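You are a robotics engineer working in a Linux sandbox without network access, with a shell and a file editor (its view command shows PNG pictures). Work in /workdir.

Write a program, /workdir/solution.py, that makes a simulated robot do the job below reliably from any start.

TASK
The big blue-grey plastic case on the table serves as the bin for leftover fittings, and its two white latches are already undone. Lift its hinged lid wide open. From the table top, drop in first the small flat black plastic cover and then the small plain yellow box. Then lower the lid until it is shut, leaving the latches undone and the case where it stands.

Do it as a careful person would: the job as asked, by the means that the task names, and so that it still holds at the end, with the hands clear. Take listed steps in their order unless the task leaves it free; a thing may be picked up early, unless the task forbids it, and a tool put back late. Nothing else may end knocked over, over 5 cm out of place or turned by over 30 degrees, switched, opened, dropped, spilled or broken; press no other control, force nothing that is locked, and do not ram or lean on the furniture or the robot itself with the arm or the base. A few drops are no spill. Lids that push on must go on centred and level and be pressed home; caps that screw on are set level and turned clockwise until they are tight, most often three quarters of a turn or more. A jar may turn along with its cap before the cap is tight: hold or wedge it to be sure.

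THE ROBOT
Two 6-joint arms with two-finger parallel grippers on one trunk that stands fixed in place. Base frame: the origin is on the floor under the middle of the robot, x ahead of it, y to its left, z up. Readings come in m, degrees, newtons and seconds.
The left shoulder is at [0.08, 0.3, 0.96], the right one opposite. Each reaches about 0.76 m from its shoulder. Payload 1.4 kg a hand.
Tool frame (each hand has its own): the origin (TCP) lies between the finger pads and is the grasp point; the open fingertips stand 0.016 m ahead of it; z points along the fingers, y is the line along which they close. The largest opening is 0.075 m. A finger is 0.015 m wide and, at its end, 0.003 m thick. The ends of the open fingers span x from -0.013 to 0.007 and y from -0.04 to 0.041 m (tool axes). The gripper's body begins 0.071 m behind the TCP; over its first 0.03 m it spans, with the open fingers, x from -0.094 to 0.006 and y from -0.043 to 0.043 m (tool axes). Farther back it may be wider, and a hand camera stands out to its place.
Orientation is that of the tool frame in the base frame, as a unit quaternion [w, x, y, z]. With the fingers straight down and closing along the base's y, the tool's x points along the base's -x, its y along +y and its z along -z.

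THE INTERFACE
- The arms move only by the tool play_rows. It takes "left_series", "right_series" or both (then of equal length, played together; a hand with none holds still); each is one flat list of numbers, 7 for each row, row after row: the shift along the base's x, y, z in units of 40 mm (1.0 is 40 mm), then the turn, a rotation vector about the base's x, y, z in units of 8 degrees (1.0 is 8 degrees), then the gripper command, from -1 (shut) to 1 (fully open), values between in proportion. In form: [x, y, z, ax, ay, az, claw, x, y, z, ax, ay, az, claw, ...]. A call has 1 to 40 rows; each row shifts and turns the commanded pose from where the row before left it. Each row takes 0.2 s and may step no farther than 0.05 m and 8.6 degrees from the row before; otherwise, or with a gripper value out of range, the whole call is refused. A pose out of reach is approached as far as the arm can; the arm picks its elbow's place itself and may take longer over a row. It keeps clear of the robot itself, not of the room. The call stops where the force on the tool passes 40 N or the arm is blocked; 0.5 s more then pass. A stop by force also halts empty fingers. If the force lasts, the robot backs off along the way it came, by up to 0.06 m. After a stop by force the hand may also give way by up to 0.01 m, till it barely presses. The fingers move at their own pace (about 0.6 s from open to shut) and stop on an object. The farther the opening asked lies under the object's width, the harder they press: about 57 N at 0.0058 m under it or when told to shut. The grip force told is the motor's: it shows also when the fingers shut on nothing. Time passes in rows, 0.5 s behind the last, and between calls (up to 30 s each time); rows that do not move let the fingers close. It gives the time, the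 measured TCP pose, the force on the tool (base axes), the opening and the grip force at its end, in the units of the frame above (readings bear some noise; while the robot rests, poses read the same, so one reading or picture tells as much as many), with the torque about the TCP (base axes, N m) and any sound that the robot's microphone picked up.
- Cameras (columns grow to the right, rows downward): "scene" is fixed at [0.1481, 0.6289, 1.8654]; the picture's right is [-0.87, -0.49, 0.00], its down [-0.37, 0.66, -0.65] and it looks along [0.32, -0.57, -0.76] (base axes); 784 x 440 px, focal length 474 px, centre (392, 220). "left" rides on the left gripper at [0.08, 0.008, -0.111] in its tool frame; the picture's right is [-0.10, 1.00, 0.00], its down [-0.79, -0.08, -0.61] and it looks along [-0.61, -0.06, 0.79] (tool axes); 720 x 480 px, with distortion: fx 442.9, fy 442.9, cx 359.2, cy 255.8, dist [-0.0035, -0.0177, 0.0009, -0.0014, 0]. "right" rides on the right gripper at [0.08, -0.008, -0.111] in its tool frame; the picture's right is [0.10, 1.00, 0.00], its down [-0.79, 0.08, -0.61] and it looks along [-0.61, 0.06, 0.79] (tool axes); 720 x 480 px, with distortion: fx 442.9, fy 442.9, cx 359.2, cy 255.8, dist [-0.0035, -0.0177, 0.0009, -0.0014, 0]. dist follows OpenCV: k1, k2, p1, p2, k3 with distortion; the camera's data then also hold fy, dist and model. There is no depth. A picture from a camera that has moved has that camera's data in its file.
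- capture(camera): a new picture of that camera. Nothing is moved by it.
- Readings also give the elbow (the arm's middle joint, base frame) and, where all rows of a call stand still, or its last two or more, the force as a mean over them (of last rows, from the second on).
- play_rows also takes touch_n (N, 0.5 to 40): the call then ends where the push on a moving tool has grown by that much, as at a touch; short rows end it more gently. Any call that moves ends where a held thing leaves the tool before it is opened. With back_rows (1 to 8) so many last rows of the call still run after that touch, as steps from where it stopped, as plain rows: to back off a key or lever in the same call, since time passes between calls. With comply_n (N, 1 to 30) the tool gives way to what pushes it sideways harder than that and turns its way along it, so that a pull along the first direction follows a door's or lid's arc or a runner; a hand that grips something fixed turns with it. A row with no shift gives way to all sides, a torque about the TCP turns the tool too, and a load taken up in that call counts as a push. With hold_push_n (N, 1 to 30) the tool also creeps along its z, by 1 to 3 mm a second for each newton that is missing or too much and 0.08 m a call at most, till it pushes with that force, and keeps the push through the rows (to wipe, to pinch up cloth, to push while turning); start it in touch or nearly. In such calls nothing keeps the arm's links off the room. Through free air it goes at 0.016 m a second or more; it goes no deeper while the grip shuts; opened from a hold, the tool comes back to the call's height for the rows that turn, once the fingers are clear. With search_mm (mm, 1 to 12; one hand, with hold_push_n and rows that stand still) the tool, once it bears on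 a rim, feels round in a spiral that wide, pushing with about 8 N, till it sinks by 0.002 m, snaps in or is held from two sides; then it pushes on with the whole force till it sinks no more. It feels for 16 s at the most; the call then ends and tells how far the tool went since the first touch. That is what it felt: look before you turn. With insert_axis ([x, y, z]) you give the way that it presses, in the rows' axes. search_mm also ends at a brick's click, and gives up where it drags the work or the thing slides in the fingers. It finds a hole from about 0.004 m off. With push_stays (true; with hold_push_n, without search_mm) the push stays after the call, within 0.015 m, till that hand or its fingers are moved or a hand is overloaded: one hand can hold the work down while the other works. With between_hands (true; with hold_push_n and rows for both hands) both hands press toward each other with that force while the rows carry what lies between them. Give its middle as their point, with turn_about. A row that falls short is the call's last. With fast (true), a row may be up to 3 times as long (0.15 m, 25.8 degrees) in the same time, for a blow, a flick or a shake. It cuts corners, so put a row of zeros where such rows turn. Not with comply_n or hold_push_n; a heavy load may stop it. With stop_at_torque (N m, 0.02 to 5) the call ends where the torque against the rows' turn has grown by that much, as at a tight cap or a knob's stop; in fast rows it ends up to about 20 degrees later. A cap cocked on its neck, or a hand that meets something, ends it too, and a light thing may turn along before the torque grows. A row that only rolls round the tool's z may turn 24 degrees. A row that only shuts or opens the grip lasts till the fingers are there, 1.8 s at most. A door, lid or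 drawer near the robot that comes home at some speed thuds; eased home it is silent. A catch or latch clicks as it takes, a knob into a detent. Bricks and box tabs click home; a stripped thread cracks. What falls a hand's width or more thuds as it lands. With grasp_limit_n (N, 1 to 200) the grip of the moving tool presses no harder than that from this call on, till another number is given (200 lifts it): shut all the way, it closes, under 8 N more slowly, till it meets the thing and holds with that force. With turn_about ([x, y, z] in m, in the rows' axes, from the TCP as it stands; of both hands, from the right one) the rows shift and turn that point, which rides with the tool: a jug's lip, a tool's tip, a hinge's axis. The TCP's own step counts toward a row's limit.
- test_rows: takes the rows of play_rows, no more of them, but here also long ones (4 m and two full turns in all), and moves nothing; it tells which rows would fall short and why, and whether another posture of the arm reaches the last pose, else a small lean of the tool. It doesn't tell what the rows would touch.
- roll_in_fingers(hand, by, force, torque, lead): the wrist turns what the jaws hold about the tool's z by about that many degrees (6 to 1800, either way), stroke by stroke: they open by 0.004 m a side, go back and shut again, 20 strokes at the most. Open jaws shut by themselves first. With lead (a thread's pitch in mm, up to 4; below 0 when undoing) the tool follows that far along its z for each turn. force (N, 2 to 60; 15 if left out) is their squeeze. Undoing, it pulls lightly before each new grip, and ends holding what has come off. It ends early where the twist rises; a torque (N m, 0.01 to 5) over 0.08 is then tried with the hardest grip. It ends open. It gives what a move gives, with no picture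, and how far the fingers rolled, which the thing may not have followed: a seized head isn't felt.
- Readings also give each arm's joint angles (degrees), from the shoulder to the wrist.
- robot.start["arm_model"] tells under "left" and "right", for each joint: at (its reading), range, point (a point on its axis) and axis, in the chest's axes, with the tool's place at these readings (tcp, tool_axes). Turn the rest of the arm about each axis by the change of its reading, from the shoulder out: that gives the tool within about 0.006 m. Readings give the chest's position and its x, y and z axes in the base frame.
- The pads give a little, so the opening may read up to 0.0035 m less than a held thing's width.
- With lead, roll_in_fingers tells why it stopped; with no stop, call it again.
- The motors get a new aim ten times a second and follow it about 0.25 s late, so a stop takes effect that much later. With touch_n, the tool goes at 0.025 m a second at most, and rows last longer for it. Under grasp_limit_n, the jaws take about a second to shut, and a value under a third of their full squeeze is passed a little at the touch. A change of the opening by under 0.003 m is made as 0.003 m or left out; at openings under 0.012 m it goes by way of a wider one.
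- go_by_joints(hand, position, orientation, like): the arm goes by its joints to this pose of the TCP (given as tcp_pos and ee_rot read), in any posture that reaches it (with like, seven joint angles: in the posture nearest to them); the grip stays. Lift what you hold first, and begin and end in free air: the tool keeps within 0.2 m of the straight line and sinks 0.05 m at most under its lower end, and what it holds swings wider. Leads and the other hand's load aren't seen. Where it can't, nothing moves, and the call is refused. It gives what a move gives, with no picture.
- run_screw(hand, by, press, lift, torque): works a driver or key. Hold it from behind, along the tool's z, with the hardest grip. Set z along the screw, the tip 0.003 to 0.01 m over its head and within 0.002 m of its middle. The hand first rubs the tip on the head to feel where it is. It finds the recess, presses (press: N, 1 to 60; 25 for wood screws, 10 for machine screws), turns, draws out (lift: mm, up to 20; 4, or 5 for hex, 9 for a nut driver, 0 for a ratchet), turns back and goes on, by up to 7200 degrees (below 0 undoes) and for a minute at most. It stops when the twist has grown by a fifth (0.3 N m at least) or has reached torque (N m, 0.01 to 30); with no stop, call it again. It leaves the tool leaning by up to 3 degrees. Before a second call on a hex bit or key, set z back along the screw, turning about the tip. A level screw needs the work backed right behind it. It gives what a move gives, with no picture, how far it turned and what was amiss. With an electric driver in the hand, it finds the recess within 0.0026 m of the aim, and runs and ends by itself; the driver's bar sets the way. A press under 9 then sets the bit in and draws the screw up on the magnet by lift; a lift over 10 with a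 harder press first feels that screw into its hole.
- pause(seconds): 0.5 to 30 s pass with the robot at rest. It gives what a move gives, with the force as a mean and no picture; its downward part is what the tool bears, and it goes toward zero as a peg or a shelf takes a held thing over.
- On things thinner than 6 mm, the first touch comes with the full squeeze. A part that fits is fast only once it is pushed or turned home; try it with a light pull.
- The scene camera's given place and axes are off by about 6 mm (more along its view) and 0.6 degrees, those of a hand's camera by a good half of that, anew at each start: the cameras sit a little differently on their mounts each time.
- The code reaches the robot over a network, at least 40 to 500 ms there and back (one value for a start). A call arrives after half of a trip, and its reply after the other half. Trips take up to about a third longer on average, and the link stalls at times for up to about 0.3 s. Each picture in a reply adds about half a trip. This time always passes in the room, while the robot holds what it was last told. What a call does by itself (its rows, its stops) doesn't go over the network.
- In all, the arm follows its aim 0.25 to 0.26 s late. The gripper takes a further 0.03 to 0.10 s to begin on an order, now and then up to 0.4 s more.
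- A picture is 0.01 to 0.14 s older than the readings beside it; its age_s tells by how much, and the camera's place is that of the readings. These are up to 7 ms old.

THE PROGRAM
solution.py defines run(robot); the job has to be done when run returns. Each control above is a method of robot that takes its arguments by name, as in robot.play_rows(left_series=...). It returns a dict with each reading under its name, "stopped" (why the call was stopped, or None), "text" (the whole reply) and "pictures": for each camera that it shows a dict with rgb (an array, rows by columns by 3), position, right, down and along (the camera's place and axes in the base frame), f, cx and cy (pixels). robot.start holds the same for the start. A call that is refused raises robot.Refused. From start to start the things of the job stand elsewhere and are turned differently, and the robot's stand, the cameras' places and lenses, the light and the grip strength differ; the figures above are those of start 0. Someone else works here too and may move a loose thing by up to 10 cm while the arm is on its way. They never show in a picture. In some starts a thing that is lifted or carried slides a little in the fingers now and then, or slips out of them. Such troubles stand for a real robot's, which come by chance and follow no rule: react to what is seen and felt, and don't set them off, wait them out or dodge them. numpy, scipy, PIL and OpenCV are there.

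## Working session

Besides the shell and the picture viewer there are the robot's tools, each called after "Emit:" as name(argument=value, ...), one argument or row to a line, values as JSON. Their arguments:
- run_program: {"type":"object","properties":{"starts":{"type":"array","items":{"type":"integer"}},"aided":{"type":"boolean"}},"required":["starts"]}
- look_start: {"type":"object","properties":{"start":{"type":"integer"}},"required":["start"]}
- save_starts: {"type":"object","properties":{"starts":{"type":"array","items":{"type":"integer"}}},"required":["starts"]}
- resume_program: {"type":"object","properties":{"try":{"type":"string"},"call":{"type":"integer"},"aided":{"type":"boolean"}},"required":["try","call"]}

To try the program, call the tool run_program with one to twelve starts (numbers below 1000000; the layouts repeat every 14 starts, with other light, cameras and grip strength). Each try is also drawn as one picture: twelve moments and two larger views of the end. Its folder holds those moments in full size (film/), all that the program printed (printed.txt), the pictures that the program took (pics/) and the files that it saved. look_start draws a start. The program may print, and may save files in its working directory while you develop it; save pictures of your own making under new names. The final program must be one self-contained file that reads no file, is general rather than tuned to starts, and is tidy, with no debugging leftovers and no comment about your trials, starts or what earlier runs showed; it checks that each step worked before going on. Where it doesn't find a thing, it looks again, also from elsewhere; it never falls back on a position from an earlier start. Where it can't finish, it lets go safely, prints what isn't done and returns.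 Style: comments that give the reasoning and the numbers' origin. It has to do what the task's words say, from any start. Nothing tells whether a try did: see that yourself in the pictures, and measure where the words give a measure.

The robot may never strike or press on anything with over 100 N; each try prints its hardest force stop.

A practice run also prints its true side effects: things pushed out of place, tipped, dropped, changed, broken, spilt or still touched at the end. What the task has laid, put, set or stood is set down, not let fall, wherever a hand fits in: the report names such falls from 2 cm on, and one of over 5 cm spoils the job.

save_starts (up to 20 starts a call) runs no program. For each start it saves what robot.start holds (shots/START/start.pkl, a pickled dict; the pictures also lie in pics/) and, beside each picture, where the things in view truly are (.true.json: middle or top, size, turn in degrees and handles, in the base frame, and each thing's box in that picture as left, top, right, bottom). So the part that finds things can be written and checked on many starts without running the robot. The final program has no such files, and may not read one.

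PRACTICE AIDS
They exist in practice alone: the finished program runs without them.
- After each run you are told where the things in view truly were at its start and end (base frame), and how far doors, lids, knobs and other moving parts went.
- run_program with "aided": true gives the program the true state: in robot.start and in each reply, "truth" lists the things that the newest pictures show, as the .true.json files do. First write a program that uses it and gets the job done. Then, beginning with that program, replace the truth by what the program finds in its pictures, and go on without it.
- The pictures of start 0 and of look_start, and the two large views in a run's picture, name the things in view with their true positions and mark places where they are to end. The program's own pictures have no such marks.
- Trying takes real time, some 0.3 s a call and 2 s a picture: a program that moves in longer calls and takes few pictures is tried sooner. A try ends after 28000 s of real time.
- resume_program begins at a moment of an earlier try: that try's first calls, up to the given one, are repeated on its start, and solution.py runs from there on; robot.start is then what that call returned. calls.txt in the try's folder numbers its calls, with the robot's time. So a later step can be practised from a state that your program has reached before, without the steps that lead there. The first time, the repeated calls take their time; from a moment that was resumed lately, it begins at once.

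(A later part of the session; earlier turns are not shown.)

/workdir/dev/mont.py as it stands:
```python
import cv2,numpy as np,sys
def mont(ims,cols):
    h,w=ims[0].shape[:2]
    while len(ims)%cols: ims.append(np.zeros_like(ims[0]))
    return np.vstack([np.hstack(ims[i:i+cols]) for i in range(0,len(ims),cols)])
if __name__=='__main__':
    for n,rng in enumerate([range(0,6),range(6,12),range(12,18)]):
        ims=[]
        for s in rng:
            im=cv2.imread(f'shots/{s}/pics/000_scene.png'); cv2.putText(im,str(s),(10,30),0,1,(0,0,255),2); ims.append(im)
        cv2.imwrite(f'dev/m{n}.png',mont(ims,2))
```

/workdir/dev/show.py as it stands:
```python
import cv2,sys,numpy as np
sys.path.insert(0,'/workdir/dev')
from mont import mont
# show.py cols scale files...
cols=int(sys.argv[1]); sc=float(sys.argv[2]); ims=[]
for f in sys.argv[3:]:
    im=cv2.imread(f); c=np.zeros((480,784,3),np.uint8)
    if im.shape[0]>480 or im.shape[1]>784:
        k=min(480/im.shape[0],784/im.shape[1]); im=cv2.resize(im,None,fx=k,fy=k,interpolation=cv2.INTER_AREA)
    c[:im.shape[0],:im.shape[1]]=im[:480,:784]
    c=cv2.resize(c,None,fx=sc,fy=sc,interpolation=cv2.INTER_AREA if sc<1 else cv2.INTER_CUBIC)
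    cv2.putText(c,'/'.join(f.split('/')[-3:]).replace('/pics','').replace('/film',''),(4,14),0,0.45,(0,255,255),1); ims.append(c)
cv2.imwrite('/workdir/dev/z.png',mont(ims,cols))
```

View /workdir/runs/031_start4006/film.png

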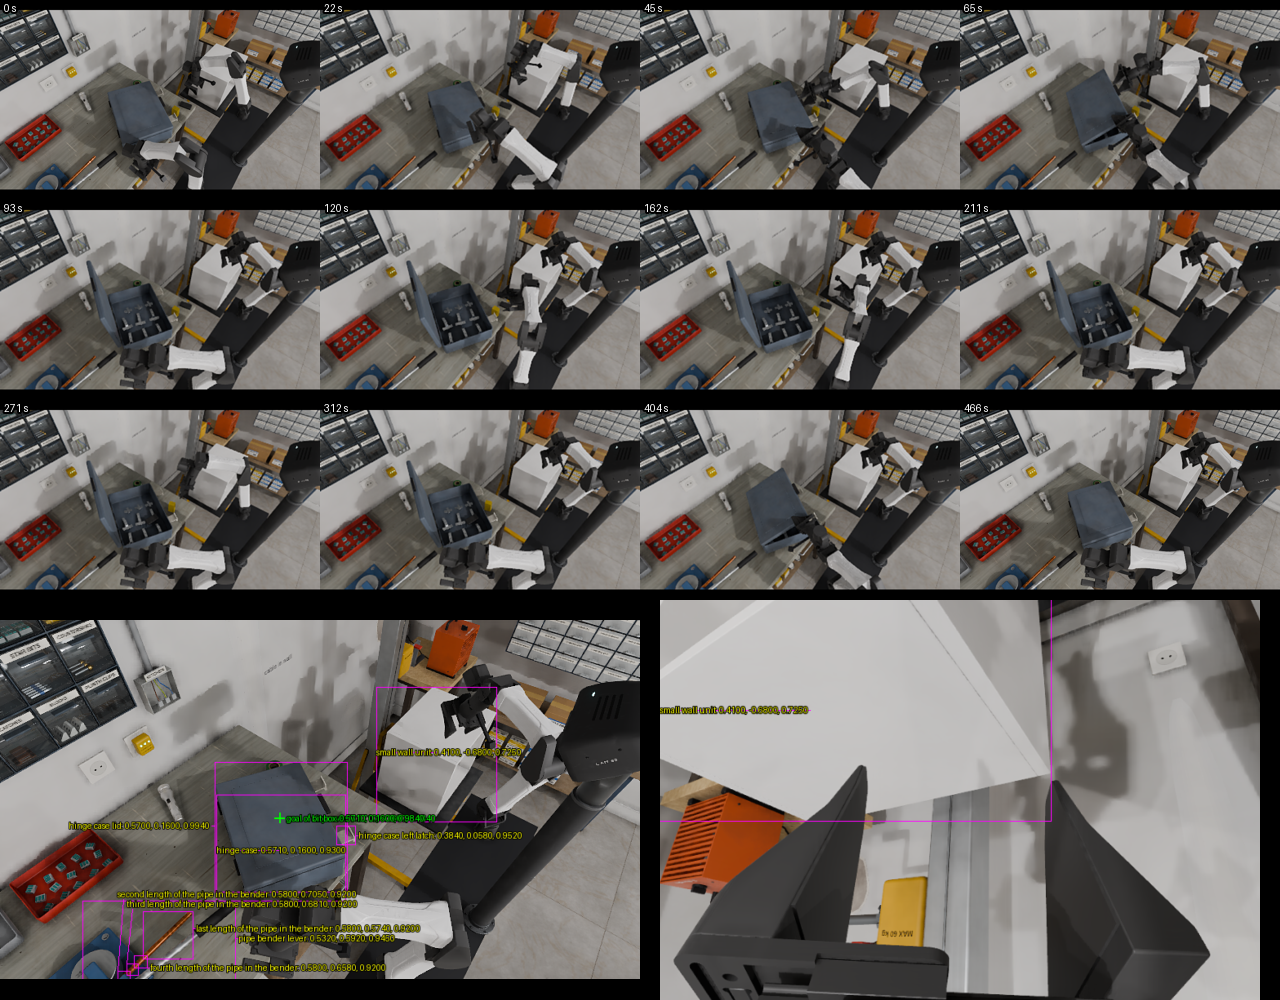

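```bash
cd /workdir; sed -n 330,760p solution.py
```

```text
        enter, leave = ends.min(0).max(-1), ends.max(0).min(-1)
        depths.append(np.where((0 < enter) & (enter < leave), enter, np.inf))
    return np.array(depths)


def outline(boxes, eye, spacing):
    """Points on the visible borders of the marked boxes, and the way to the marked side."""
    points, normals, owners = [], [], []
    for index, b in enumerate(boxes):
        seen_from, core = b.pose.inv()(eye), b.half - b.radius
        for along, signs in itertools.product(range(3), itertools.product((-1, 1), repeat=2)):
            across = [(along + 1) % 3, (along + 2) % 3]
            facing = signs * seen_from[across] > b.half[across]
            count = int(2 * core[along] / spacing + 0.5)
            if facing.sum() != 1 or not count:  # a border has just one of its two faces in view
                continue
            edge = np.zeros((count, 3))
            edge[:, along] = np.linspace(-1, 1, 2 * count + 1)[1::2] * core[along]
            edge[:, across] = signs * core[across]
            out = np.cross(edge[0] - seen_from, np.eye(3)[along])
            out *= np.sign(out[across] @ signs) / np.linalg.norm(out)
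            points += list(b.pose(edge + b.radius * out))
            normals += [b.pose.rot @ out] * count
            owners += [index] * count
    points, normals, owners = np.array(points), np.array(normals), np.array(owners)
    # Rays 2 mm to either side tell whether the border is in view, and whether the colour changes.
    marked = np.array([b.marked for b in boxes] + [False])
    background = [np.full(len(points), 1e9)]
    inner, outer = (np.r_[ray_depths(boxes, eye, points + side * normals), background]
                    for side in (-0.002, 0.002))
    keep = (inner.argmin(0) == owners) & (outer.min(0) > 0.9) & (marked[outer.argmin(0)] != marked[owners])
    return points[keep], (normals * np.where(marked[owners], -1, 1)[:, None])[keep]


# The bends of a shut finger's border as its own camera sees it, measured in the tool's axes.
FINGER_OUTLINE = 1e-3 * np.array([(5.5, 18.4, -36.1), (6.1, 7.3, -10.9), (5.3, 3.3, 16.5),
                                  (7.1, -0.4, 11.9), (-4.2, -0.6, 11.9), (-34.1, -0.1, -26.9)])


def finger_outline(opening, eye, spacing):
    points, inward = [], []
    for side in (-1, 1):
        bends = (FINGER_OUTLINE + opening / 2 * Y) * (1, side, 1)
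        for a, b in zip(bends, bends[1:]):
            count = max(3, int(np.linalg.norm(b - a) / spacing))
            normal = np.cross(b - a, a - eye)
            points += list(np.linspace(a, b, count + 2)[1:-1])
            inward += [normal * np.sign(normal @ (bends.mean(0) - a)) / np.linalg.norm(normal)] * count
    return np.array(points), np.array(inward)


def projected_outline(view, shape, pose, spacing):
    """A shape's border in this pose: its own points, their pixels, and the way in from each."""
    points, inward = shape(pose.inv()(view.pose.pos), spacing)
    ahead = (view.pose.inv() @ pose)(points)[:, 2] > 0.03
    points, inward = points[ahead], inward[ahead]
    pixels = view.project(pose(points))
    inward = view.project(pose(points + 1e-3 * inward)) - pixels
    return points, pixels, inward / (np.linalg.norm(inward, axis=1, keepdims=True) + 1e-9)


def find_edges(view, colour, pixels, inward, band):
    """Where the colour rises most within `band` pixels of each point, by how much, and if in view."""
    offsets = np.arange(-band - 2, band + 2.1, 0.5)
    lines = pixels[:, None] + offsets[:, None] * inward[:, None]
    sideways = inward[:, None, ::-1] * (1.5, -1.5)
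    profile = np.mean([sample(view.maps[colour], lines + k * sideways) for k in (-1, 0, 1)], 0)
    free = view.shows(lines)
    free = free[:, 8:] & free[:, :-8]  # the rise is taken over 4 pixels, the width of a soft edge
    rise, offsets = (profile[:, 8:] - profile[:, :-8]) * free, offsets[4:-4]
    peak = offsets[(rise * (1 - 0.3 * (offsets / band) ** 2)).argmax(1)]  # rather the nearer edge
    rise *= abs(offsets - peak[:, None]) <= 2
    strength = rise.max(1)
    crest = np.maximum(rise - 0.7 * strength[:, None], 1e-9)
    return crest @ offsets / crest.sum(1), strength, free[:, len(offsets) // 2]


# `matches` counts the border's points that lie on an edge, `share` is their part of those in view,
# and `weight` is the information (inverse covariance) that the picture gives about the pose.
Fit = namedtuple("Fit", "pose matches share weight")


def refine(view, colour, shape, pose, expected, spread, spacing):
    """Pull the outline onto the picture's edges by Gauss-Newton steps, in a narrowing band."""
    nudges, pull = np.diag([1e-4] * 3 + [1e-2] * 3), np.linalg.inv(spread)
    for band in (12, 9, 7, 5, 3, 3):
        points, pixels, inward = projected_outline(view, shape, pose, spacing)
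        if len(points) < 8:
            return Fit(pose, 0, 0, None)
        miss, strength, seen = find_edges(view, colour, pixels, inward, band)
        slopes = ((view.project(pose.moved(nudges)(points)) - pixels) * inward).sum(2).T / nudges.sum(1)
        step = np.zeros(6)
        for _ in range(4):
            # Rises under 0.08 are grain. A clear edge counts as good to 2.5 pixels, since its
            # neighbours err alike, and one far from the others' fit belongs to something else.
            trust = np.clip((strength - 0.08) / 0.25, 0, 1) / 2.5**2
            trust /= (1 + ((miss - slopes @ step) / (0.4 * band)) ** 2) ** 2
            weight = slopes.T * trust @ slopes
            step = np.linalg.solve(weight + pull, slopes.T @ (trust * miss) + pull @ pose.step_to(expected))
        pose = pose.moved(step)
    matches = int((seen & (strength > 0.15) & (abs(miss - slopes @ step) < 2)).sum())
    return Fit(pose, matches, matches / max(seen.sum(), 1), weight)


def fit_outline(view, colour, shape, expected, spread, spacing, tries=5):
    """The pose near `expected` (covariance `spread`) in which the shape best explains the picture.

    Refining only reaches 12 pixels, so it also begins from the best of many random poses."""
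    points, _, inward = projected_outline(view, shape, expected, 2 * spacing)
    guesses = [expected]
    if len(points):
        steps = np.random.default_rng(0).multivariate_normal(np.zeros(6), 1.5 * spread, 4000)
        pixels = view.project(expected.moved(steps)(points))
        soft = cv2.GaussianBlur(view.maps[colour], (0, 0), 3)
        inside, outside = pixels + 7 * inward, pixels - 7 * inward
        rise = np.minimum(sample(soft, inside) - sample(soft, outside), 1)
        score = (rise * view.shows(inside) * view.shows(outside)).sum(1)
        for _ in range(tries):
            best = score.argmax()
            guesses.append(expected.moved(steps[best]))
            score[np.linalg.norm(pixels - pixels[best], axis=2).mean(1) < 8] = -np.inf
    fits = [refine(view, colour, shape, guess, expected, spread, spacing) for guess in guesses]
    best = max(fits, key=lambda fit: fit.matches)
    return refine(view, colour, shape, best.pose, expected, spread, spacing)


# A grid over all that the arms reach, from well in front of the robot's own black stand on.
GRID = 0.005
GRID_X, GRID_Y = np.meshgrid(np.arange(0.25, 1.0, GRID), np.arange(-0.55, 0.65, GRID))


def from_above(view, colour, height):
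    """A colour map as it would look from straight above if all of it lay at this height."""
    points = shift(GRID_X, GRID_Y, height).pos
    pixels = view.project(points)
    return points, sample(view.maps[colour], pixels), view.shows(pixels)


def spot_case(view):
    """A first guess of the case's pose: the blue patch of its size with the least blue round it."""
    points, blue, free = from_above(view, "blue", TABLE + 0.1)
    blue = np.where(free, np.clip(2 * blue - 1, -1, 1), 0).astype(np.float32)
    cells = shift(*np.meshgrid(*[np.arange(-60, 61) * GRID] * 2), 0).pos
    guesses = []
    for yaw in range(0, 180, 5):
        beyond = (abs(turn(Z, -yaw)(cells)) - case_body()[0].half).max(-1)
        pattern = np.select([beyond <= 0, beyond <= 0.04], [1, -1]).astype(np.float32)
        score = cv2.filter2D(blue, -1, pattern, borderType=cv2.BORDER_CONSTANT)
        middle = points.reshape(-1, 3)[score.argmax()] * (1, 1, 0) + TABLE * Z
        faces_robot = turn(Z, yaw)(Y) @ (middle - BASES["right"]) > 0  # else its tab is out of reach
        guesses.append((score.max(), shift(*middle) @ turn(Z, yaw if faces_robot else yaw - 180)))
    return max(guesses, key=lambda guess: guess[0])[1]


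def contrasts(view, thing, poses, half):
    """For boxes in these poses: how well the thing's colour ends at their borders (1 at best)."""
    middle = view.project(poses.pos)[..., None, :]
    arms = (view.project(poses(np.diag(half))) - view.project(poses(-np.diag(half)))) / 2
    # A small box shows as a hexagon: two sides run along each axis, set off by the other two.
    crossed = arms[..., None, 0] * arms[..., None, :, 1] - arms[..., None, 1] * arms[..., None, :, 0]
    sides = np.sign(crossed) @ arms
    rim = np.concatenate([sign * sides + part * arms for sign in (-1, 1) for part in (-0.6, 0, 0.6)], -2)
    inside, outside = middle + 0.75 * rim, middle + 1.25 * rim
    rise = sample(view.maps[thing.colour], inside) - sample(view.maps[thing.colour], outside)
    rise = np.minimum(rise / thing.contrast, 1) * view.shows(inside) * view.shows(outside)
    length = np.tile(np.linalg.norm(arms, axis=-1), 6)
    return (rise * length).sum(-1) / length.sum(-1)


# A thing in full view scores SURE even if its shadow spoils one long side, a third of its border.
# Half of the border is worth another look.
Sighting = namedtuple("Sighting", "score box")
LIKELY, SURE = 0.55, 0.7


def spot_thing(view, thing, scenery):
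    """The best match for the thing at rest on the table, or None if nothing looks like it."""
    guesses = []
    for half in map(np.array, thing.rests):
        points, shade, free = from_above(view, thing.colour, TABLE + half[2])
        stands_out = shade - cv2.blur(shade, (21, 21)) > thing.contrast / 2  # from the 10 cm round it
        points = points[free & stands_out]
        points = points[(ray_depths(scenery, view.pose.pos, points).min(0) > 1)
                        & (distances(scenery, points) > half[1])
                        & (np.linalg.norm(points - view.pose.pos, axis=1) < 0.45)]
        if not len(points):
            continue
        index, yaw = combinations(range(len(points)), range(0, 180, 15))
        poses = Pose(pos=points[index]) @ turn(Z, yaw)
        score = contrasts(view, thing, poses, half)
        for _ in range(5):  # other turns at one place count too: their outlines can be much alike
            best = score.argmax()
            if score[best] > LIKELY:
                guesses.append(Sighting(score[best], Box(poses[best], half, thing.radius, True)))
            nearby = np.linalg.norm(poses.pos - poses.pos[best], axis=1) < 0.04
            score[nearby & (turned_apart(yaw, yaw[best]) <= 30)] = 0
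    guesses.sort(key=lambda guess: -guess.score)
    sightings = [examine(view, thing, guess.box, 0.006) for guess in guesses[:10]]
    return max((seen for seen in sightings if seen.score > LIKELY), key=lambda seen: seen.score, default=None)


def examine(view, thing, guess, doubt):
    """Fit the thing's outline near a guess. The score counts matched edge and contrast alike.

    A shadow or a highlight at its border makes it seem nearer or farther, while the arm's errors
    mostly shift it across the line of sight. So where it seems to be over 5 mm off the table, only
    the part of that along the line of sight is taken back."""
    shape = partial(outline, [guess._replace(pose=Pose())])
    spread = np.diag([doubt, doubt, 0.004, 0.7, 0.7, 12]) ** 2  # height and tilt: the camera's error
    fit = fit_outline(view, thing.colour, shape, guess.pose, spread, 0.003)
    matched = fit.matches / max(len(projected_outline(view, shape, fit.pose, 0.003)[0]), 1)
    sight, afloat = fit.pose.pos - view.pose.pos, fit.pose.pos[2] - guess.half[2] - TABLE
    place = fit.pose.pos + sight * sight[2] / (sight @ sight) * (np.clip(afloat, -0.005, 0.005) - afloat)
    level = Pose(pos=place) @ turn(Z, yaw_of(fit.pose))
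    return Sighting((matched + contrasts(view, thing, fit.pose, guess.half)) / 2, guess._replace(pose=level))


def grounded(b):
    """The box at the height at which it rests on the table."""
    return b._replace(pose=shift(0, 0, TABLE + b.half[2] - b.pose.pos[2]) @ b.pose)


def turned_apart(yaw, other):
    """A box looks the same after half a turn."""
    return abs((yaw - other + 90) % 180 - 90)


def same_place(a, b, within=0.02):
    """Whether two sightings can be of one box at rest; each is good to about 5 mm and 3 degrees."""
    x, y, *_, yaw = a.pose.step_to(b.pose)
    return (a.half == b.half).all() and np.hypot(x, y) < within and turned_apart(yaw, 0) < 12


# ---------------------------------------------------------------- what is where

class Estimate:
    """A Kalman filter over the case's place and the errors of the cameras' mounts and the joints."""

    CASE = slice(0, 3)  # x, y and yaw
    MOUNT = {"scene": slice(3, 9), "left": slice(9, 15), "right": slice(15, 21)}
    JOINTS = {"left": slice(21, 27), "right": slice(27, 33)}

    def __init__(self):
        # The case's doubt is that of spot_case. The mounts' errors are the given ones, and those
        # of the joints add up to the given 2 to 6 degrees at the hand.
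        scene_camera, hand_camera = [0.006] * 3 + [0.6] * 3, [0.0022] * 3 + [0.35] * 3
        joints = [1, 1.5, 1.5, 2.5, 2.5, 2.5]
        self.sigma = np.array([0.025, 0.025, 4] + scene_camera + 2 * hand_camera + 2 * joints)
        self.state, self.spread = np.zeros(len(self.sigma)), np.diag(self.sigma**2)

    def case(self, state=None):
        x, y, yaw = (self.state if state is None else state)[self.CASE]
        return shift(x, y, TABLE) @ turn(Z, yaw)

    def offsets(self, hand):
        """What to add to an arm's readings to get its true joint angles."""
        return self.state[self.JOINTS[hand]]

    def guess_case(self, pose):
        self.state[self.CASE] = *pose.pos[:2], yaw_of(pose)
        self.spread[self.CASE] = self.spread[:, self.CASE] = 0
        self.loosen(self.CASE, self.sigma[self.CASE])

    def loosen(self, part, sigmas):
        self.spread[part, part] += np.diag(sigmas) ** 2

    def loosen_case(self):
        """Working the lid may nudge the case by a few millimetres."""
        self.loosen(self.CASE, [0.003, 0.003, 0.8])

    def camera(self, view, state):
        """Where the camera truly was for this view, going by this state."""
        pose = view.told @ Pose().moved(state[self.MOUNT[view.name]])
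        if view.name in self.JOINTS:
            true = forward(view.name, view.q + state[self.JOINTS[view.name]])
            pose = true @ forward(view.name, view.q).inv() @ pose
        return pose

    def correct(self, view):
        view.pose = self.camera(view, self.state)

    def learn(self, view, colour, shapes, where, spacing, least_share):
        """Fit each shape near the pose where(state), and correct the state by the one that fits best.

        Returns that shape's key, or None if none of them fits."""
        self.correct(view)
        expected = where(self.state)

        def apparent(state):
            return expected.step_to(view.pose @ self.camera(view, state).inv() @ where(state))

        slopes = np.array([apparent(self.state + n) / n.sum() for n in np.diag(self.sigma / 100)]).T
        spread = slopes @ self.spread @ slopes.T + np.diag([0.001] * 3 + [0.15] * 3) ** 2  # model error
        tries = 5 if len(shapes) == 1 else 1
        fits = {key: fit_outline(view, colour, shape, expected, spread, spacing, tries)
                for key, shape in shapes.items()}
        scores = {key: fit.matches * fit.share for key, fit in fits.items()}
        best = median_low(key for key in scores if scores[key] >= 0.96 * max(scores.values()))
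        fit = fits[best]
        if fit.matches < 40 or fit.share < least_share:
            return None
        gain = self.spread @ slopes.T @ np.linalg.inv(spread)
        remaining = np.linalg.inv(np.linalg.inv(spread) + fit.weight)
        self.state += gain @ expected.step_to(fit.pose)
        self.spread -= gain @ (spread - remaining) @ gain.T
        self.correct(view)
        return best

    def see_fingers(self, view, opening):
        """The fingers in a hand's own picture tell how its camera sits; False if they don't fit."""
        def tool(state):
            return forward(view.name, view.q + state[self.JOINTS[view.name]])

        shapes = {opening: partial(finger_outline, opening)}
        return self.learn(view, "black", shapes, tool, 0.003, 0.55) is not None

    def see_case(self, view, lid_angles):
        """The one of these lid angles at which the view shows the case, or None."""
        if view.name in self.JOINTS:
            self.loosen(self.JOINTS[view.name], [0.2] * 6)  # their errors change with the posture
        self.loosen(self.CASE, [0.0005, 0.0005, 0.1])
        spacing = 7 * np.linalg.norm(self.case().pos - view.pose.pos) / view.focal[0]  # 7 pixels
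        shapes = {angle: partial(outline, case_body() + case_lid(angle)) for angle in lid_angles}
        # Seen at a glancing angle the lid mirrors the wall and is only darker than it, not bluer.
        # Shadows are darker too, so darkness is the second choice and has to fit better.
        for colour, least_share in (("blue", 0.55), ("dark blue", 0.7)):
            angle = self.learn(view, colour, shapes, self.case, spacing, least_share)
            if angle is not None:
                return angle
        return None


# ---------------------------------------------------------------- planning

OTHER = {"left": "right", "right": "left"}
# A waiting arm is folded up and turned outward, clear of the table's things and the other arm.
PARKED = {"left": np.array([35, -15, 85, 80, 0, 0]), "right": np.array([-35, -15, 85, 80, 0, 0])}
TRAVEL = 0.13    # the hand's lowest point goes this high over the table: 3 cm over the case's rim
SLACK = 0.026    # opening beyond a thing's width: each side allows for twice the error of a look
RELEASE = 0.016  # opening beyond its width to let go
PINCH = np.array([-0.003, 0, 0.008])  # the middle of the pads' front half, in the tool's axes


def clearance(hand, q, points, obstacles, margins=0):
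    """The least distance from the obstacles of these points of the tool and of the 9 cm thick arm."""
    ends = link_ends(hand, q)
    links = np.concatenate(np.linspace(ends[..., 1:-1, :], ends[..., 2:, :], 7), -2)
    return np.minimum(distances(obstacles, forward(hand, q)(points), margins).min(-1),
                      distances(obstacles, links, margins).min(-1) - 0.045)


def between(start, end, step):
    """Joint angles on the way from start to end, so many degrees apart at most."""
    return np.linspace(start, end, int(abs(end - start).max() / step) + 2)[1:]


def straight(start, end):
    """Poses on the straight way from start to end, 1 cm and 3 degrees apart at most."""
    step = start.step_to(end)
    count = int(max(np.linalg.norm(step[:3]) / 0.01, np.linalg.norm(step[3:]) / 3)) + 1
    return start.moved(np.linspace(0 * step, step, count + 1)[1:])


def detours(hand, start, end, points, obstacles, margins):
    """Ways from start to end that keep these margins, the shortest first: direct, or by one more place."""
    def free(q):
        return clearance(hand, q, points, obstacles, margins) >= 0

    if free(between(start, end, 2)).all():
        yield [end]
    rng, count = np.random.default_rng(0), 3000
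    vias = (start + (end - start) * rng.uniform(0, 1, (count, 1))
            + rng.normal(0, 1, (count, 6)) * rng.uniform(3, 30, (count, 1)))
    vias = vias[(joint_room(vias) > 0) & free(vias)]
    length = np.linalg.norm(vias - start, axis=1) + np.linalg.norm(vias - end, axis=1)
    for via in vias[length.argsort()]:
        if free(np.r_[between(start, via, 2), between(via, end, 2)]).all():
            yield [via, end]


def route(hand, start, end, points, obstacles):
    """Joint angles to pass on a free way from start to end.

    Lag and the joints' errors may each put the hand off by over 1 cm. So the way keeps 4 cm from each
    obstacle, and failing that 2 cm; where one of its ends is nearer, it may come about as near."""
    at_ends = [clearance(hand, np.array([start, end]), points, [b]).min() for b in obstacles]
    for margins in (np.minimum(at_ends, 0.04), min(0.02, *at_ends)):
        if way := next(detours(hand, start, end, points, obstacles, margins - 0.003), None):
            return way
    raise Trouble(f"there is no free way for the {hand} arm")


def raised(hand, q, points):
    """The arm swung up about its shoulder alone, until these points are at the height of travel."""
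    for _ in range(3):
        tool = forward(hand, q)
        lacking = np.maximum(TABLE + TRAVEL - tool(points)[..., 2].min(-1), 0)
        reach = np.linalg.norm((tool.pos - BASES[hand])[..., :2], axis=-1)
        q = q - np.degrees(lacking / reach)[..., None] * np.eye(6)[1]
    return q


def way_out(hand, poses, back, points):
    """Joint angles from each pose back along the fingers (three), then up to travel (four more)."""
    near = [inverse(hand, poses @ shift(0, 0, -part * back)) for part in (0, 0.5, 1)]
    return np.stack(near + list(np.linspace(near[-1], raised(hand, near[-1], points), 5)[1:]), -2)


def tightness(hand, ways, points, obstacles):
    """A cost in metres for ways within 22 mm of an obstacle or 5 degrees of a joint's limit, or with
    the elbow bent by under 36 degrees, which leaves less than 2 cm of reach for corrections.

    It is over 1 for those that cannot be taken: within 5 mm, or beyond a limit."""
    room = joint_room(ways).min(-1)
    points = np.broadcast_to(points, (len(ways), *points.shape[-2:]))
    free, near = np.zeros(len(ways)), room > -5
    free[near] = clearance(hand, ways[near], points[near, None], obstacles).min(-1)
    lacking = np.maximum([0.022 - free, 5 - room, 36 - ways[..., 2].min(-1)], 0)
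    return (2, 0.002, 0.001) @ lacking + (free < 0.005) + (room < 0)


def best_plan(plan, low, high, count):
    """Random search in a box of parameters, each round nearer to the best of the round before.

    `plan` gives arrays with one entry for each set of parameters; the first holds the costs."""
    rng = np.random.default_rng(0)
    choices = rng.uniform(low, high, (count, len(low)))
    for scale in (0.12, 0.08, 0.05, 0.03):
        elite = choices[plan(choices)[0].argsort()[:6]]
        nearby = np.repeat(elite, 25, 0) + scale * np.subtract(high, low) * rng.normal(size=(150, len(low)))
        choices = np.clip(np.r_[elite, nearby], low, high)
```

```bash
cd /workdir; R=runs/031_start4006/pics; python3 dev/show.py 3 0.8 $R/109_right.png $R/120_right.png $R/141_scene.png $R/144_right.png $R/154_left.png $R/177_left.png
```

```text
(no output)
```

View /workdir/dev/z.png

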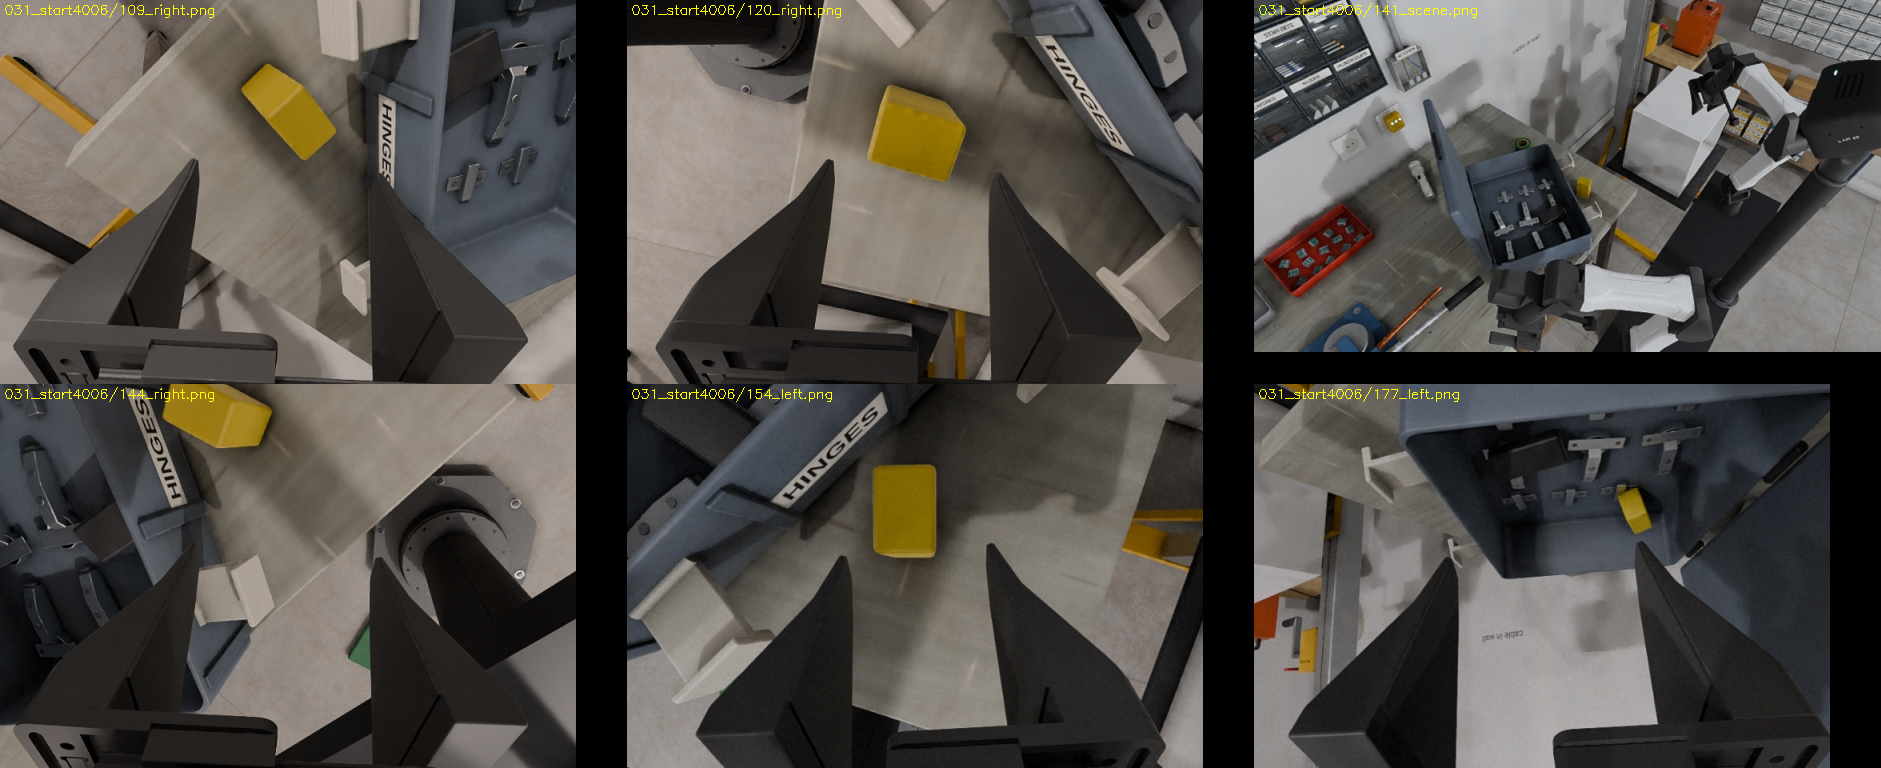

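```bash
cd /workdir; sed -n 760,1130p solution.py
```

```text
        choices = np.clip(np.r_[elite, nearby], low, high)
    results = plan(choices)
    return [each[results[0].argmin()] for each in results]


def wrist_turns(hand, targets, lean, side, roll):
    """Tool orientations by the wrist's own three turns, for an arm that points at the targets."""
    x, y, _ = np.moveaxis(targets - BASES[hand], -1, 0)
    return pointing(np.degrees(np.arctan2(y, x)), lean, 0) @ turn(X, side) @ turn(Z, roll)


def viewpoint(hand, target, scenery, unlike, rng):
    """A cost and joint angles from which the hand's camera sees the target.

    Best is a steep view with a straight wrist, 30 degrees or more from a camera at `unlike`.
    A little chance in the cost makes a second look differ from the first."""
    lean, side, roll, distance = rng.uniform((0, -40, -90, 0.24), (60, 40, 90, 0.32), (1500, 4)).T
    tools = wrist_turns(hand, target, lean, side, roll)
    sight = (tools @ turn(Y, -22))(Z)  # into the middle of the picture's part above the fingers
    eyes = target - distance[:, None] * sight
    q = inverse(hand, Pose(tools.rot, eyes - tools(CAMERA)))
    obstacles = scenery + [CLUTTER] + arm_boxes(OTHER[hand], PARKED[OTHER[hand]])
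    fine = (joint_room(q) > 3) & (clearance(hand, q, hand_points(OPENING), obstacles) > 0.02)
    hidden = sum(ray_depths(scenery, target + 0.03 * aside, eyes).min(0) < 1 for aside in (X, Y, -X, -Y))
    cost = abs(angle_between(sight, -Z) - 20) + 0.1 * (abs(side) + abs(roll)) + 20 * hidden
    if unlike is not None:
        cost += 3 * np.maximum(30 - angle_between(sight, target - unlike), 0)
    cost = np.where(fine, cost + rng.uniform(0, 10, len(cost)), np.inf)
    return cost.min(), q[cost.argmin()]


def angle_between(ways, other):
    return np.degrees(np.arctan2(np.linalg.norm(np.cross(ways, other), axis=-1), ways @ other))


# `held` is the thing's box in the tool's axes, and `way` leads from the pose out and up.
Grasp = namedtuple("Grasp", "cost hand pose opening width held way")
Spot = namedtuple("Spot", "cost way")


def scrapes_table(poses, points):
    """Whether any part of the hand but the fingers' ends comes within 12 mm of the table."""
    return poses(points[points[:, 2] < -0.03])[..., 2].min(-1) < TABLE + 0.012


def pinch(hand, resting, yaw, obstacles):
    """This hand's best grasp across one pair of sides of a box on the table."""
    length, width, height = 2 * abs(turn(Z, yaw)(resting.half))
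    points = hand_points(width + SLACK)
    top_part = max(height / 2 - 0.028, 0)  # a tall box is taken 28 mm under its top

    def plan(choices):
        tilt, side, twist, along = choices.T
        poses = (resting.pose @ turn(Z, yaw) @ shift(along, 0, top_part)
                 @ turn(Z, twist) @ turn(X, side) @ pointing(0, tilt, 0) @ shift(*-PINCH))
        poses = shift(0, 0, np.maximum(TABLE + 0.002 - poses(points)[..., 2].min(-1), 0)) @ poses
        held = poses.inv() @ resting.pose
        load = surface(resting._replace(pose=held))
        back = np.minimum(FINGERTIP + 0.015 - load[..., 2].min(-1), 0.06)  # 15 mm clear of the box
        loaded = np.concatenate([np.broadcast_to(points, (len(load), *points.shape)), load], 1)
        ways = way_out(hand, poses, back, loaded)
        cost = tightness(hand, ways, loaded, obstacles) + scrapes_table(poses, points)
        # A tilt about the line of closing does little harm; a skew or off-centre grip does more.
        return cost + abs(choices) @ (0.0003, 0.003, 0.001, 0.6), poses, held, ways

    limits = np.array([60, 8, 12, max(length / 2 - 0.016, 0)])
    cost, pose, held, way = best_plan(plan, -limits, limits, 600)
    return Grasp(cost, hand, pose, width + SLACK, width, resting._replace(pose=held), way)


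def grasps(hand, resting, obstacles):
    """All the ways in which this hand can pinch a box on the table."""
    found = [pinch(hand, resting, yaw, obstacles) for yaw in (0, 90, 180, 270)
             if 2 * abs(turn(Z, yaw)(resting.half))[1] + SLACK <= OPENING]
    return [grasp for grasp in found if grasp.cost < 1]


def pulls(resting, on_table, obstacles):
    """The short shifts along the table that give a hand more room over the box, the best first.

    The table's edges run along the base's axes, so the rectangle round places where something
    has stood is table for certain; the box's middle stays in that."""
    heading, length = combinations(range(0, 360, 15), (0.035, 0.07))
    shifts = length[:, None] * turn(Z, heading)(X)
    ends = resting.pose.pos + shifts
    safe = (abs(ends - np.clip(ends, np.min(on_table, 0), np.max(on_table, 0)))[:, :2] < 0.003).all(1)
    safe &= distances(obstacles, surface(resting) + shifts[:, None]).min(1) > 0.005
    body = 0.07 * Z  # where the gripper's body would be
    gain = distances(obstacles, ends + body) - distances(obstacles, resting.pose(body))
    return [shifts[index] for index in (-gain).argsort() if safe[index] and gain[index] > 0.015]


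def touch(hand, resting, pull, obstacles):
    """This hand's best way to set its shut fingertips on a box's top and draw it along."""
    points = hand_points(0)

    def plan(choices):
        lean, side, roll, along = choices.T
        tops = resting.pose(resting.half * Z + along[:, None] * X)
        poses = Pose(wrist_turns(hand, tops, lean, side, roll).rot, tops) @ shift(0, 0, -FINGERTIP)
        ways = [way_out(hand, shift(*part * pull) @ poses, 0.06, points) for part in (0, 0.5, 1)]
        cost = tightness(hand, np.concatenate(ways, 1), points, obstacles) + scrapes_table(poses, points)
        return cost + abs(choices) @ (0.0003, 0.0006, 0.0001, 0.6), poses, ways[0]

    along = resting.half[0] - 0.012
    cost, pose, way = best_plan(plan, (-10, -50, -110, -along), (65, 50, 110, along), 600)
    return Grasp(cost, hand, pose, 0, 0, None, way)


def best_drag(resting, on_table, obstacles):
    """The best shift that a hand can give a flat box and its way to do so, or two Nones."""
    if resting.half[2] < resting.half[0]:  # a tall box would tip
        for pull in pulls(resting, on_table, obstacles)[:6]:
            plan = min((touch(hand, resting, pull, obstacles) for hand in BASES), key=lambda plan: plan.cost)
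            if plan.cost < 1:
                return pull, plan
    return None, None


def spot_in_case(grasp, case, obstacles):
    """Where in the case to let go of a box held like this, so that it has the least way to fall."""
    hand, held = grasp.hand, grasp.held
    points = np.vstack([hand_points(grasp.width + RELEASE), surface(held)])

    def plan(choices):
        x, y, lean, side, roll, gap = choices.T
        targets = case(np.c_[x, y, 0 * x])
        tools = Pose(wrist_turns(hand, targets, lean, side, roll).rot, targets)
        tools = shift(0, 0, TABLE + CONTENTS + 0.003 + gap - tools(points)[..., 2].min(-1)) @ tools
        ways = way_out(hand, tools, 0.035, points)
        fall = tools(held.pose.pos)[:, 2] - TABLE - CONTENTS - held.half.min()
        lies_on_finger = abs(tools(Y) - tools.pos)[:, 2] > 0.6  # it slides off a pad over 53 degrees
        return fall + lies_on_finger + tightness(hand, ways, points, obstacles), ways

    # The tool stays about 5 cm inside the walls.
    return Spot(*best_plan(plan, (-0.14, -0.09, -10, -55, -115, 0), (0.14, 0.09, 65, 55, 115, 0.06), 2000))


# ---------------------------------------------------------------- moving

class Stopped(Trouble):
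    """A move ended before its last row."""


class Arm:
    """One arm. `told` and `q` are as read, `aim` is the commanded pose and `grip` the opening asked.

    `pace` is in metres a row, and a row takes 0.2 s."""

    def __init__(self, robot, estimate, hand):
        self.robot, self.estimate, self.hand = robot, estimate, hand
        self.read(robot.start)
        self.aim, self.grip = self.told, OPENING

    def read(self, reply):
        w, *xyz = reply[self.hand + "_ee_rot"]
        self.told = Pose(Rotation.from_quat([*xyz, w]).as_matrix(), reply[self.hand + "_tcp_pos"])
        self.q = inverse(self.hand, self.told)
        self.opening = reply[self.hand + "_width"]

    def angles(self):
        """The true joint angles, as far as they are known."""
        return self.q + self.estimate.offsets(self.hand)

    def pose(self):
        return forward(self.hand, self.angles())

    def play(self, readings, pace=0.045, **options):
        """Send the motors through these joint readings. Rows count in 40 mm and 8 degrees, 40 a call."""
        rows, turn_pace = [], min(8, 400 * pace)
        for q in readings:
            step = self.aim.step_to(forward(self.hand, q))
            self.aim = self.aim.moved(step)
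            count = int(max(np.linalg.norm(step[:3]) / pace, np.linalg.norm(step[3:]) / turn_pace)) + 1
            rows += [[*step[:3] / count / 0.04, *step[3:] / count / 8, 2 * self.grip / OPENING - 1]] * count
        for first in range(0, len(rows), 40):
            series = np.ravel(rows[first:first + 40]).tolist()
            reply = self.robot.play_rows(**{self.hand + "_series": series}, **options)
            self.read(reply)
            if reply["stopped"] or "out of reach" in reply["text"]:
                self.aim = self.told  # as the robot has it after a stop
                raise Stopped(f"the {self.hand} arm was stopped: {reply['stopped'] or 'out of reach'}")

    def set_grip(self, opening, **options):
        self.grip = np.clip(opening, 0, OPENING)
        self.play([inverse(self.hand, self.aim)] * 3, **options)

    def follow(self, path, **options):
        """Move through these true joint angles, using up the limits' margin if need be."""
        if joint_room(np.array(path)).min() < -4:
            raise Trouble(f"the {self.hand} arm cannot reach where it has to")
        self.play(np.array(path) - self.estimate.offsets(self.hand), **options)

    def swing(self, stops, step=5, **options):
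        """Move to each of these joint angles in turn, with all joints in step."""
        stops = [self.angles(), *stops]
        self.follow(np.concatenate([between(a, b, step) for a, b in zip(stops, stops[1:])]), **options)

    def slide(self, goal, **options):
        """Move the tool along a straight line."""
        self.follow(inverse(self.hand, straight(self.pose(), goal)), **options)

    def settle(self, goal, tolerance=0.0015, rounds=4):
        """Friction and weight leave each joint short of its aim: ask for what is missing on top."""
        for _ in range(rounds):
            if np.linalg.norm(self.pose().pos - goal.pos) < tolerance:
                break
            self.play([inverse(self.hand, self.aim) + inverse(self.hand, goal) - self.angles()], pace=0.01)


# ---------------------------------------------------------------- the job

# The two holds on the lid, as tool poses in the case's frame; `out` draws the hand back from it.
# Their headings and leans are those that keep the wrists inside their limits all the way.
def hook(angle, out=0.0):
    """The open right hand, with the tip of its lower finger 1 cm under the tab."""
    tip = lid_pose(angle)((-0.015, -0.151 - out, 0.108))
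    return Pose(pos=tip) @ pointing(85, 76, 90) @ shift(0.001, OPENING / 2, -FINGERTIP)


def over_tab(angle):
    """The same finger on top of the lid, 2 cm behind its front edge."""
    return shift(0, 0.03, 0.022) @ hook(angle)


def cage(angle, out=0.0):
    """The left hand, with one finger over and one under the lid's left edge, 22 cm from the hinge."""
    return lid_pose(angle) @ shift(-0.1665 - out, -0.072, 0.114) @ pointing(5, 90, 90)


HANDOVER = 24    # the gap beside the left hand is then 9 cm, enough for its lower finger and body
DIP = 2.1        # the hook goes in this much under the lid's angle: 11 mm under the tab
WIDE_OPEN = 88   # from here on the lid stands by itself
ANY_ANGLE = (*range(0, WIDE_OPEN, 10), *range(WIDE_OPEN, LID_STOP + 1, 2))
NEARLY_SHUT = (0, 1, 2, 4, 7, 10, 15, 20)
SQUEEZE = 12     # newtons: many times either thing's weight, and no harm to a light box

# Tool poses in the case's frame from which each hand's camera sees most of the case.
OVERVIEW = {"left": shift(-0.26, -0.05, 0.22) @ pointing(0, 40, 0),
            "right": shift(0.03, -0.42, 0.19) @ pointing(80, 25, 0)}
# Joint angles from which it sees the table ahead, from high above anything on it.
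LOOKOUT = {"left": np.array([-15, -30, 82, 93, 0, 0]), "right": np.array([30, -20, 72, 93, 0, 0])}
# Places in the case's frame to look at for a thing: before the case first, then all round it
# as far as the arms reach. A look covers about 10 cm to each side.
SEARCH = [(0.03, -0.29), (-0.05, -0.23), (0.15, -0.25), (-0.03, -0.38), (-0.15, -0.28), (0.27, -0.2),
          (0.12, -0.35), (-0.26, -0.12), (0.29, -0.05), (-0.27, 0.05)]


class Job:
    def __init__(self, robot):
        self.robot, self.estimate = robot, Estimate()
        self.arms = {hand: Arm(robot, self.estimate, hand) for hand in BASES}
        self.left, self.right = self.arms["left"], self.arms["right"]
        self.case = self.estimate.case
        self.lid = None              # its angle, once the case is found
        self.calibrated = {"scene"}  # cameras whose mounts need no look at the fingers any more
        self.on_table = {}           # each thing's box, as last seen
        self.missed = None           # the last of those boxes that a hand did not find there
        self.replan = False          # whether a hand has just seen the thing a little beyond its reach
        self.seen_at = []            # every place on the table where a thing has been
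        self.in_case = []            # the room that the things take up in the case
        self.holding = None          # the grasp on the thing that is being carried
        self.rng = np.random.default_rng(0)

    # ---- seeing

    def picture(self, name):
        """A new view from this camera, with the robot's own parts masked."""
        at_rest = self.robot.pause(seconds=0.5)  # pictures are a little older than their readings
        for arm in self.arms.values():
            arm.read(at_rest)
        own = self.arms.get(name)
        view = View(self.robot.capture(camera=name)["pictures"][name], name, own and own.q)
        if name not in self.calibrated and self.estimate.see_fingers(view, own.opening):
            self.calibrated.add(name)
        self.estimate.correct(view)
        for arm in self.arms.values():
            for part in arm_parts(arm.hand, arm.angles(), arm.opening, arm is own):
                view.hide(part)
        return view

    def sees_case(self, view, lid_angles=None):
        """Whether the view shows the case with its lid at one of these angles; if so, note which."""
        angle = self.estimate.see_case(view, [self.lid] if lid_angles is None else lid_angles)
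        if angle is not None:
            self.lid = angle
        return angle is not None

    def look_at(self, target, hands=BASES, unlike=None):
        """A view of this point from whichever of these hands sees it best, or None if none can."""
        options = {hand: viewpoint(hand, target, self.scenery(), unlike, self.rng) for hand in hands}
        hand = min(options, key=lambda hand: options[hand][0])
        if options[hand][0] == np.inf:
            return None
        arm = self.take_turn(hand)
        arm.grip = OPENING
        self.go(arm, options[hand][1])
        return self.picture(hand)

    def survey(self, arm, lid_angles=None):
        """See the case with this hand's camera, from other places if need be."""
        self.go_by_case(arm, OVERVIEW[arm.hand])
        if self.sees_case(self.picture(arm.hand), lid_angles):
            return
        for x in (-0.12, 0, -0.19):  # along its front edge
            view = self.look_at(self.case()((x, -0.14, 0.11)), [arm.hand])
            if view and self.sees_case(view, lid_angles):
                return
        raise Trouble(f"the {arm.hand} hand's camera does not make out the case")

    def find_case(self):
        for arm in self.arms.values():
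            if arm.pose().pos[2] < TABLE + 0.1:  # up first, so as not to sweep over the table
                arm.slide(shift(0, 0, 0.1) @ arm.pose())
            arm.swing([PARKED[arm.hand]])
        for name in ("scene", "left", "right"):
            if name in self.arms:
                self.arms[name].swing([LOOKOUT[name]])
            view = self.picture(name)
            if name in self.arms:
                self.arms[name].swing([PARKED[name]])
            self.estimate.guess_case(spot_case(view))
            if self.sees_case(view, [0]):
                return
        raise Trouble("the case is not to be seen")

    def measure_lid(self):
        """Find how far the lid is open, with both hands away from it."""
        self.estimate.loosen_case()
        self.park(self.left)
        self.park(self.right)
        if not self.sees_case(self.picture("scene"), ANY_ANGLE):
            self.survey(self.left, ANY_ANGLE)

    # ---- getting about

    def scenery(self):
        return placed(self.case(), open_case(self.lid))

    def around(self, thing):
        """What a hand has to keep clear of when it reaches for this thing."""
        return self.scenery() + [b for other, b in self.on_table.items() if other != thing]

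    def go(self, arm, goal, load=(), **options):
        """Swing to these joint angles, above all that may stand on the table and clear of the case."""
        points = np.vstack([hand_points(max(arm.opening, arm.grip)), *load])
        other = self.arms[OTHER[arm.hand]]
        obstacles = self.scenery() + [CLUTTER] + arm_boxes(other.hand, other.q)
        arm.swing(route(arm.hand, arm.angles(), goal, points, obstacles), **options)

    def go_by_case(self, arm, pose):
        arm.grip = OPENING
        self.go(arm, inverse(arm.hand, self.case() @ pose))

    def lift(self, arm, points, obstacles):
        """Rise to the height of travel: directly if that is free, else back along the fingers first."""
        ways = [way_out(arm.hand, arm.pose(), back, points) for back in (0, 0.03, 0.06)]
        costs = tightness(arm.hand, np.array(ways), points, obstacles) + (0, 0.005, 0.01)
        arm.swing(ways[costs.argmin()][1:], 3, pace=0.025)

    def park(self, arm):
        if abs(arm.angles() - PARKED[arm.hand]).max() > 10:
            self.go(arm, PARKED[arm.hand])

    def take_turn(self, hand):
        """One arm works over the table at a time."""
        self.park(self.arms[OTHER[hand]])
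        return self.arms[hand]

    # ---- the lid
```

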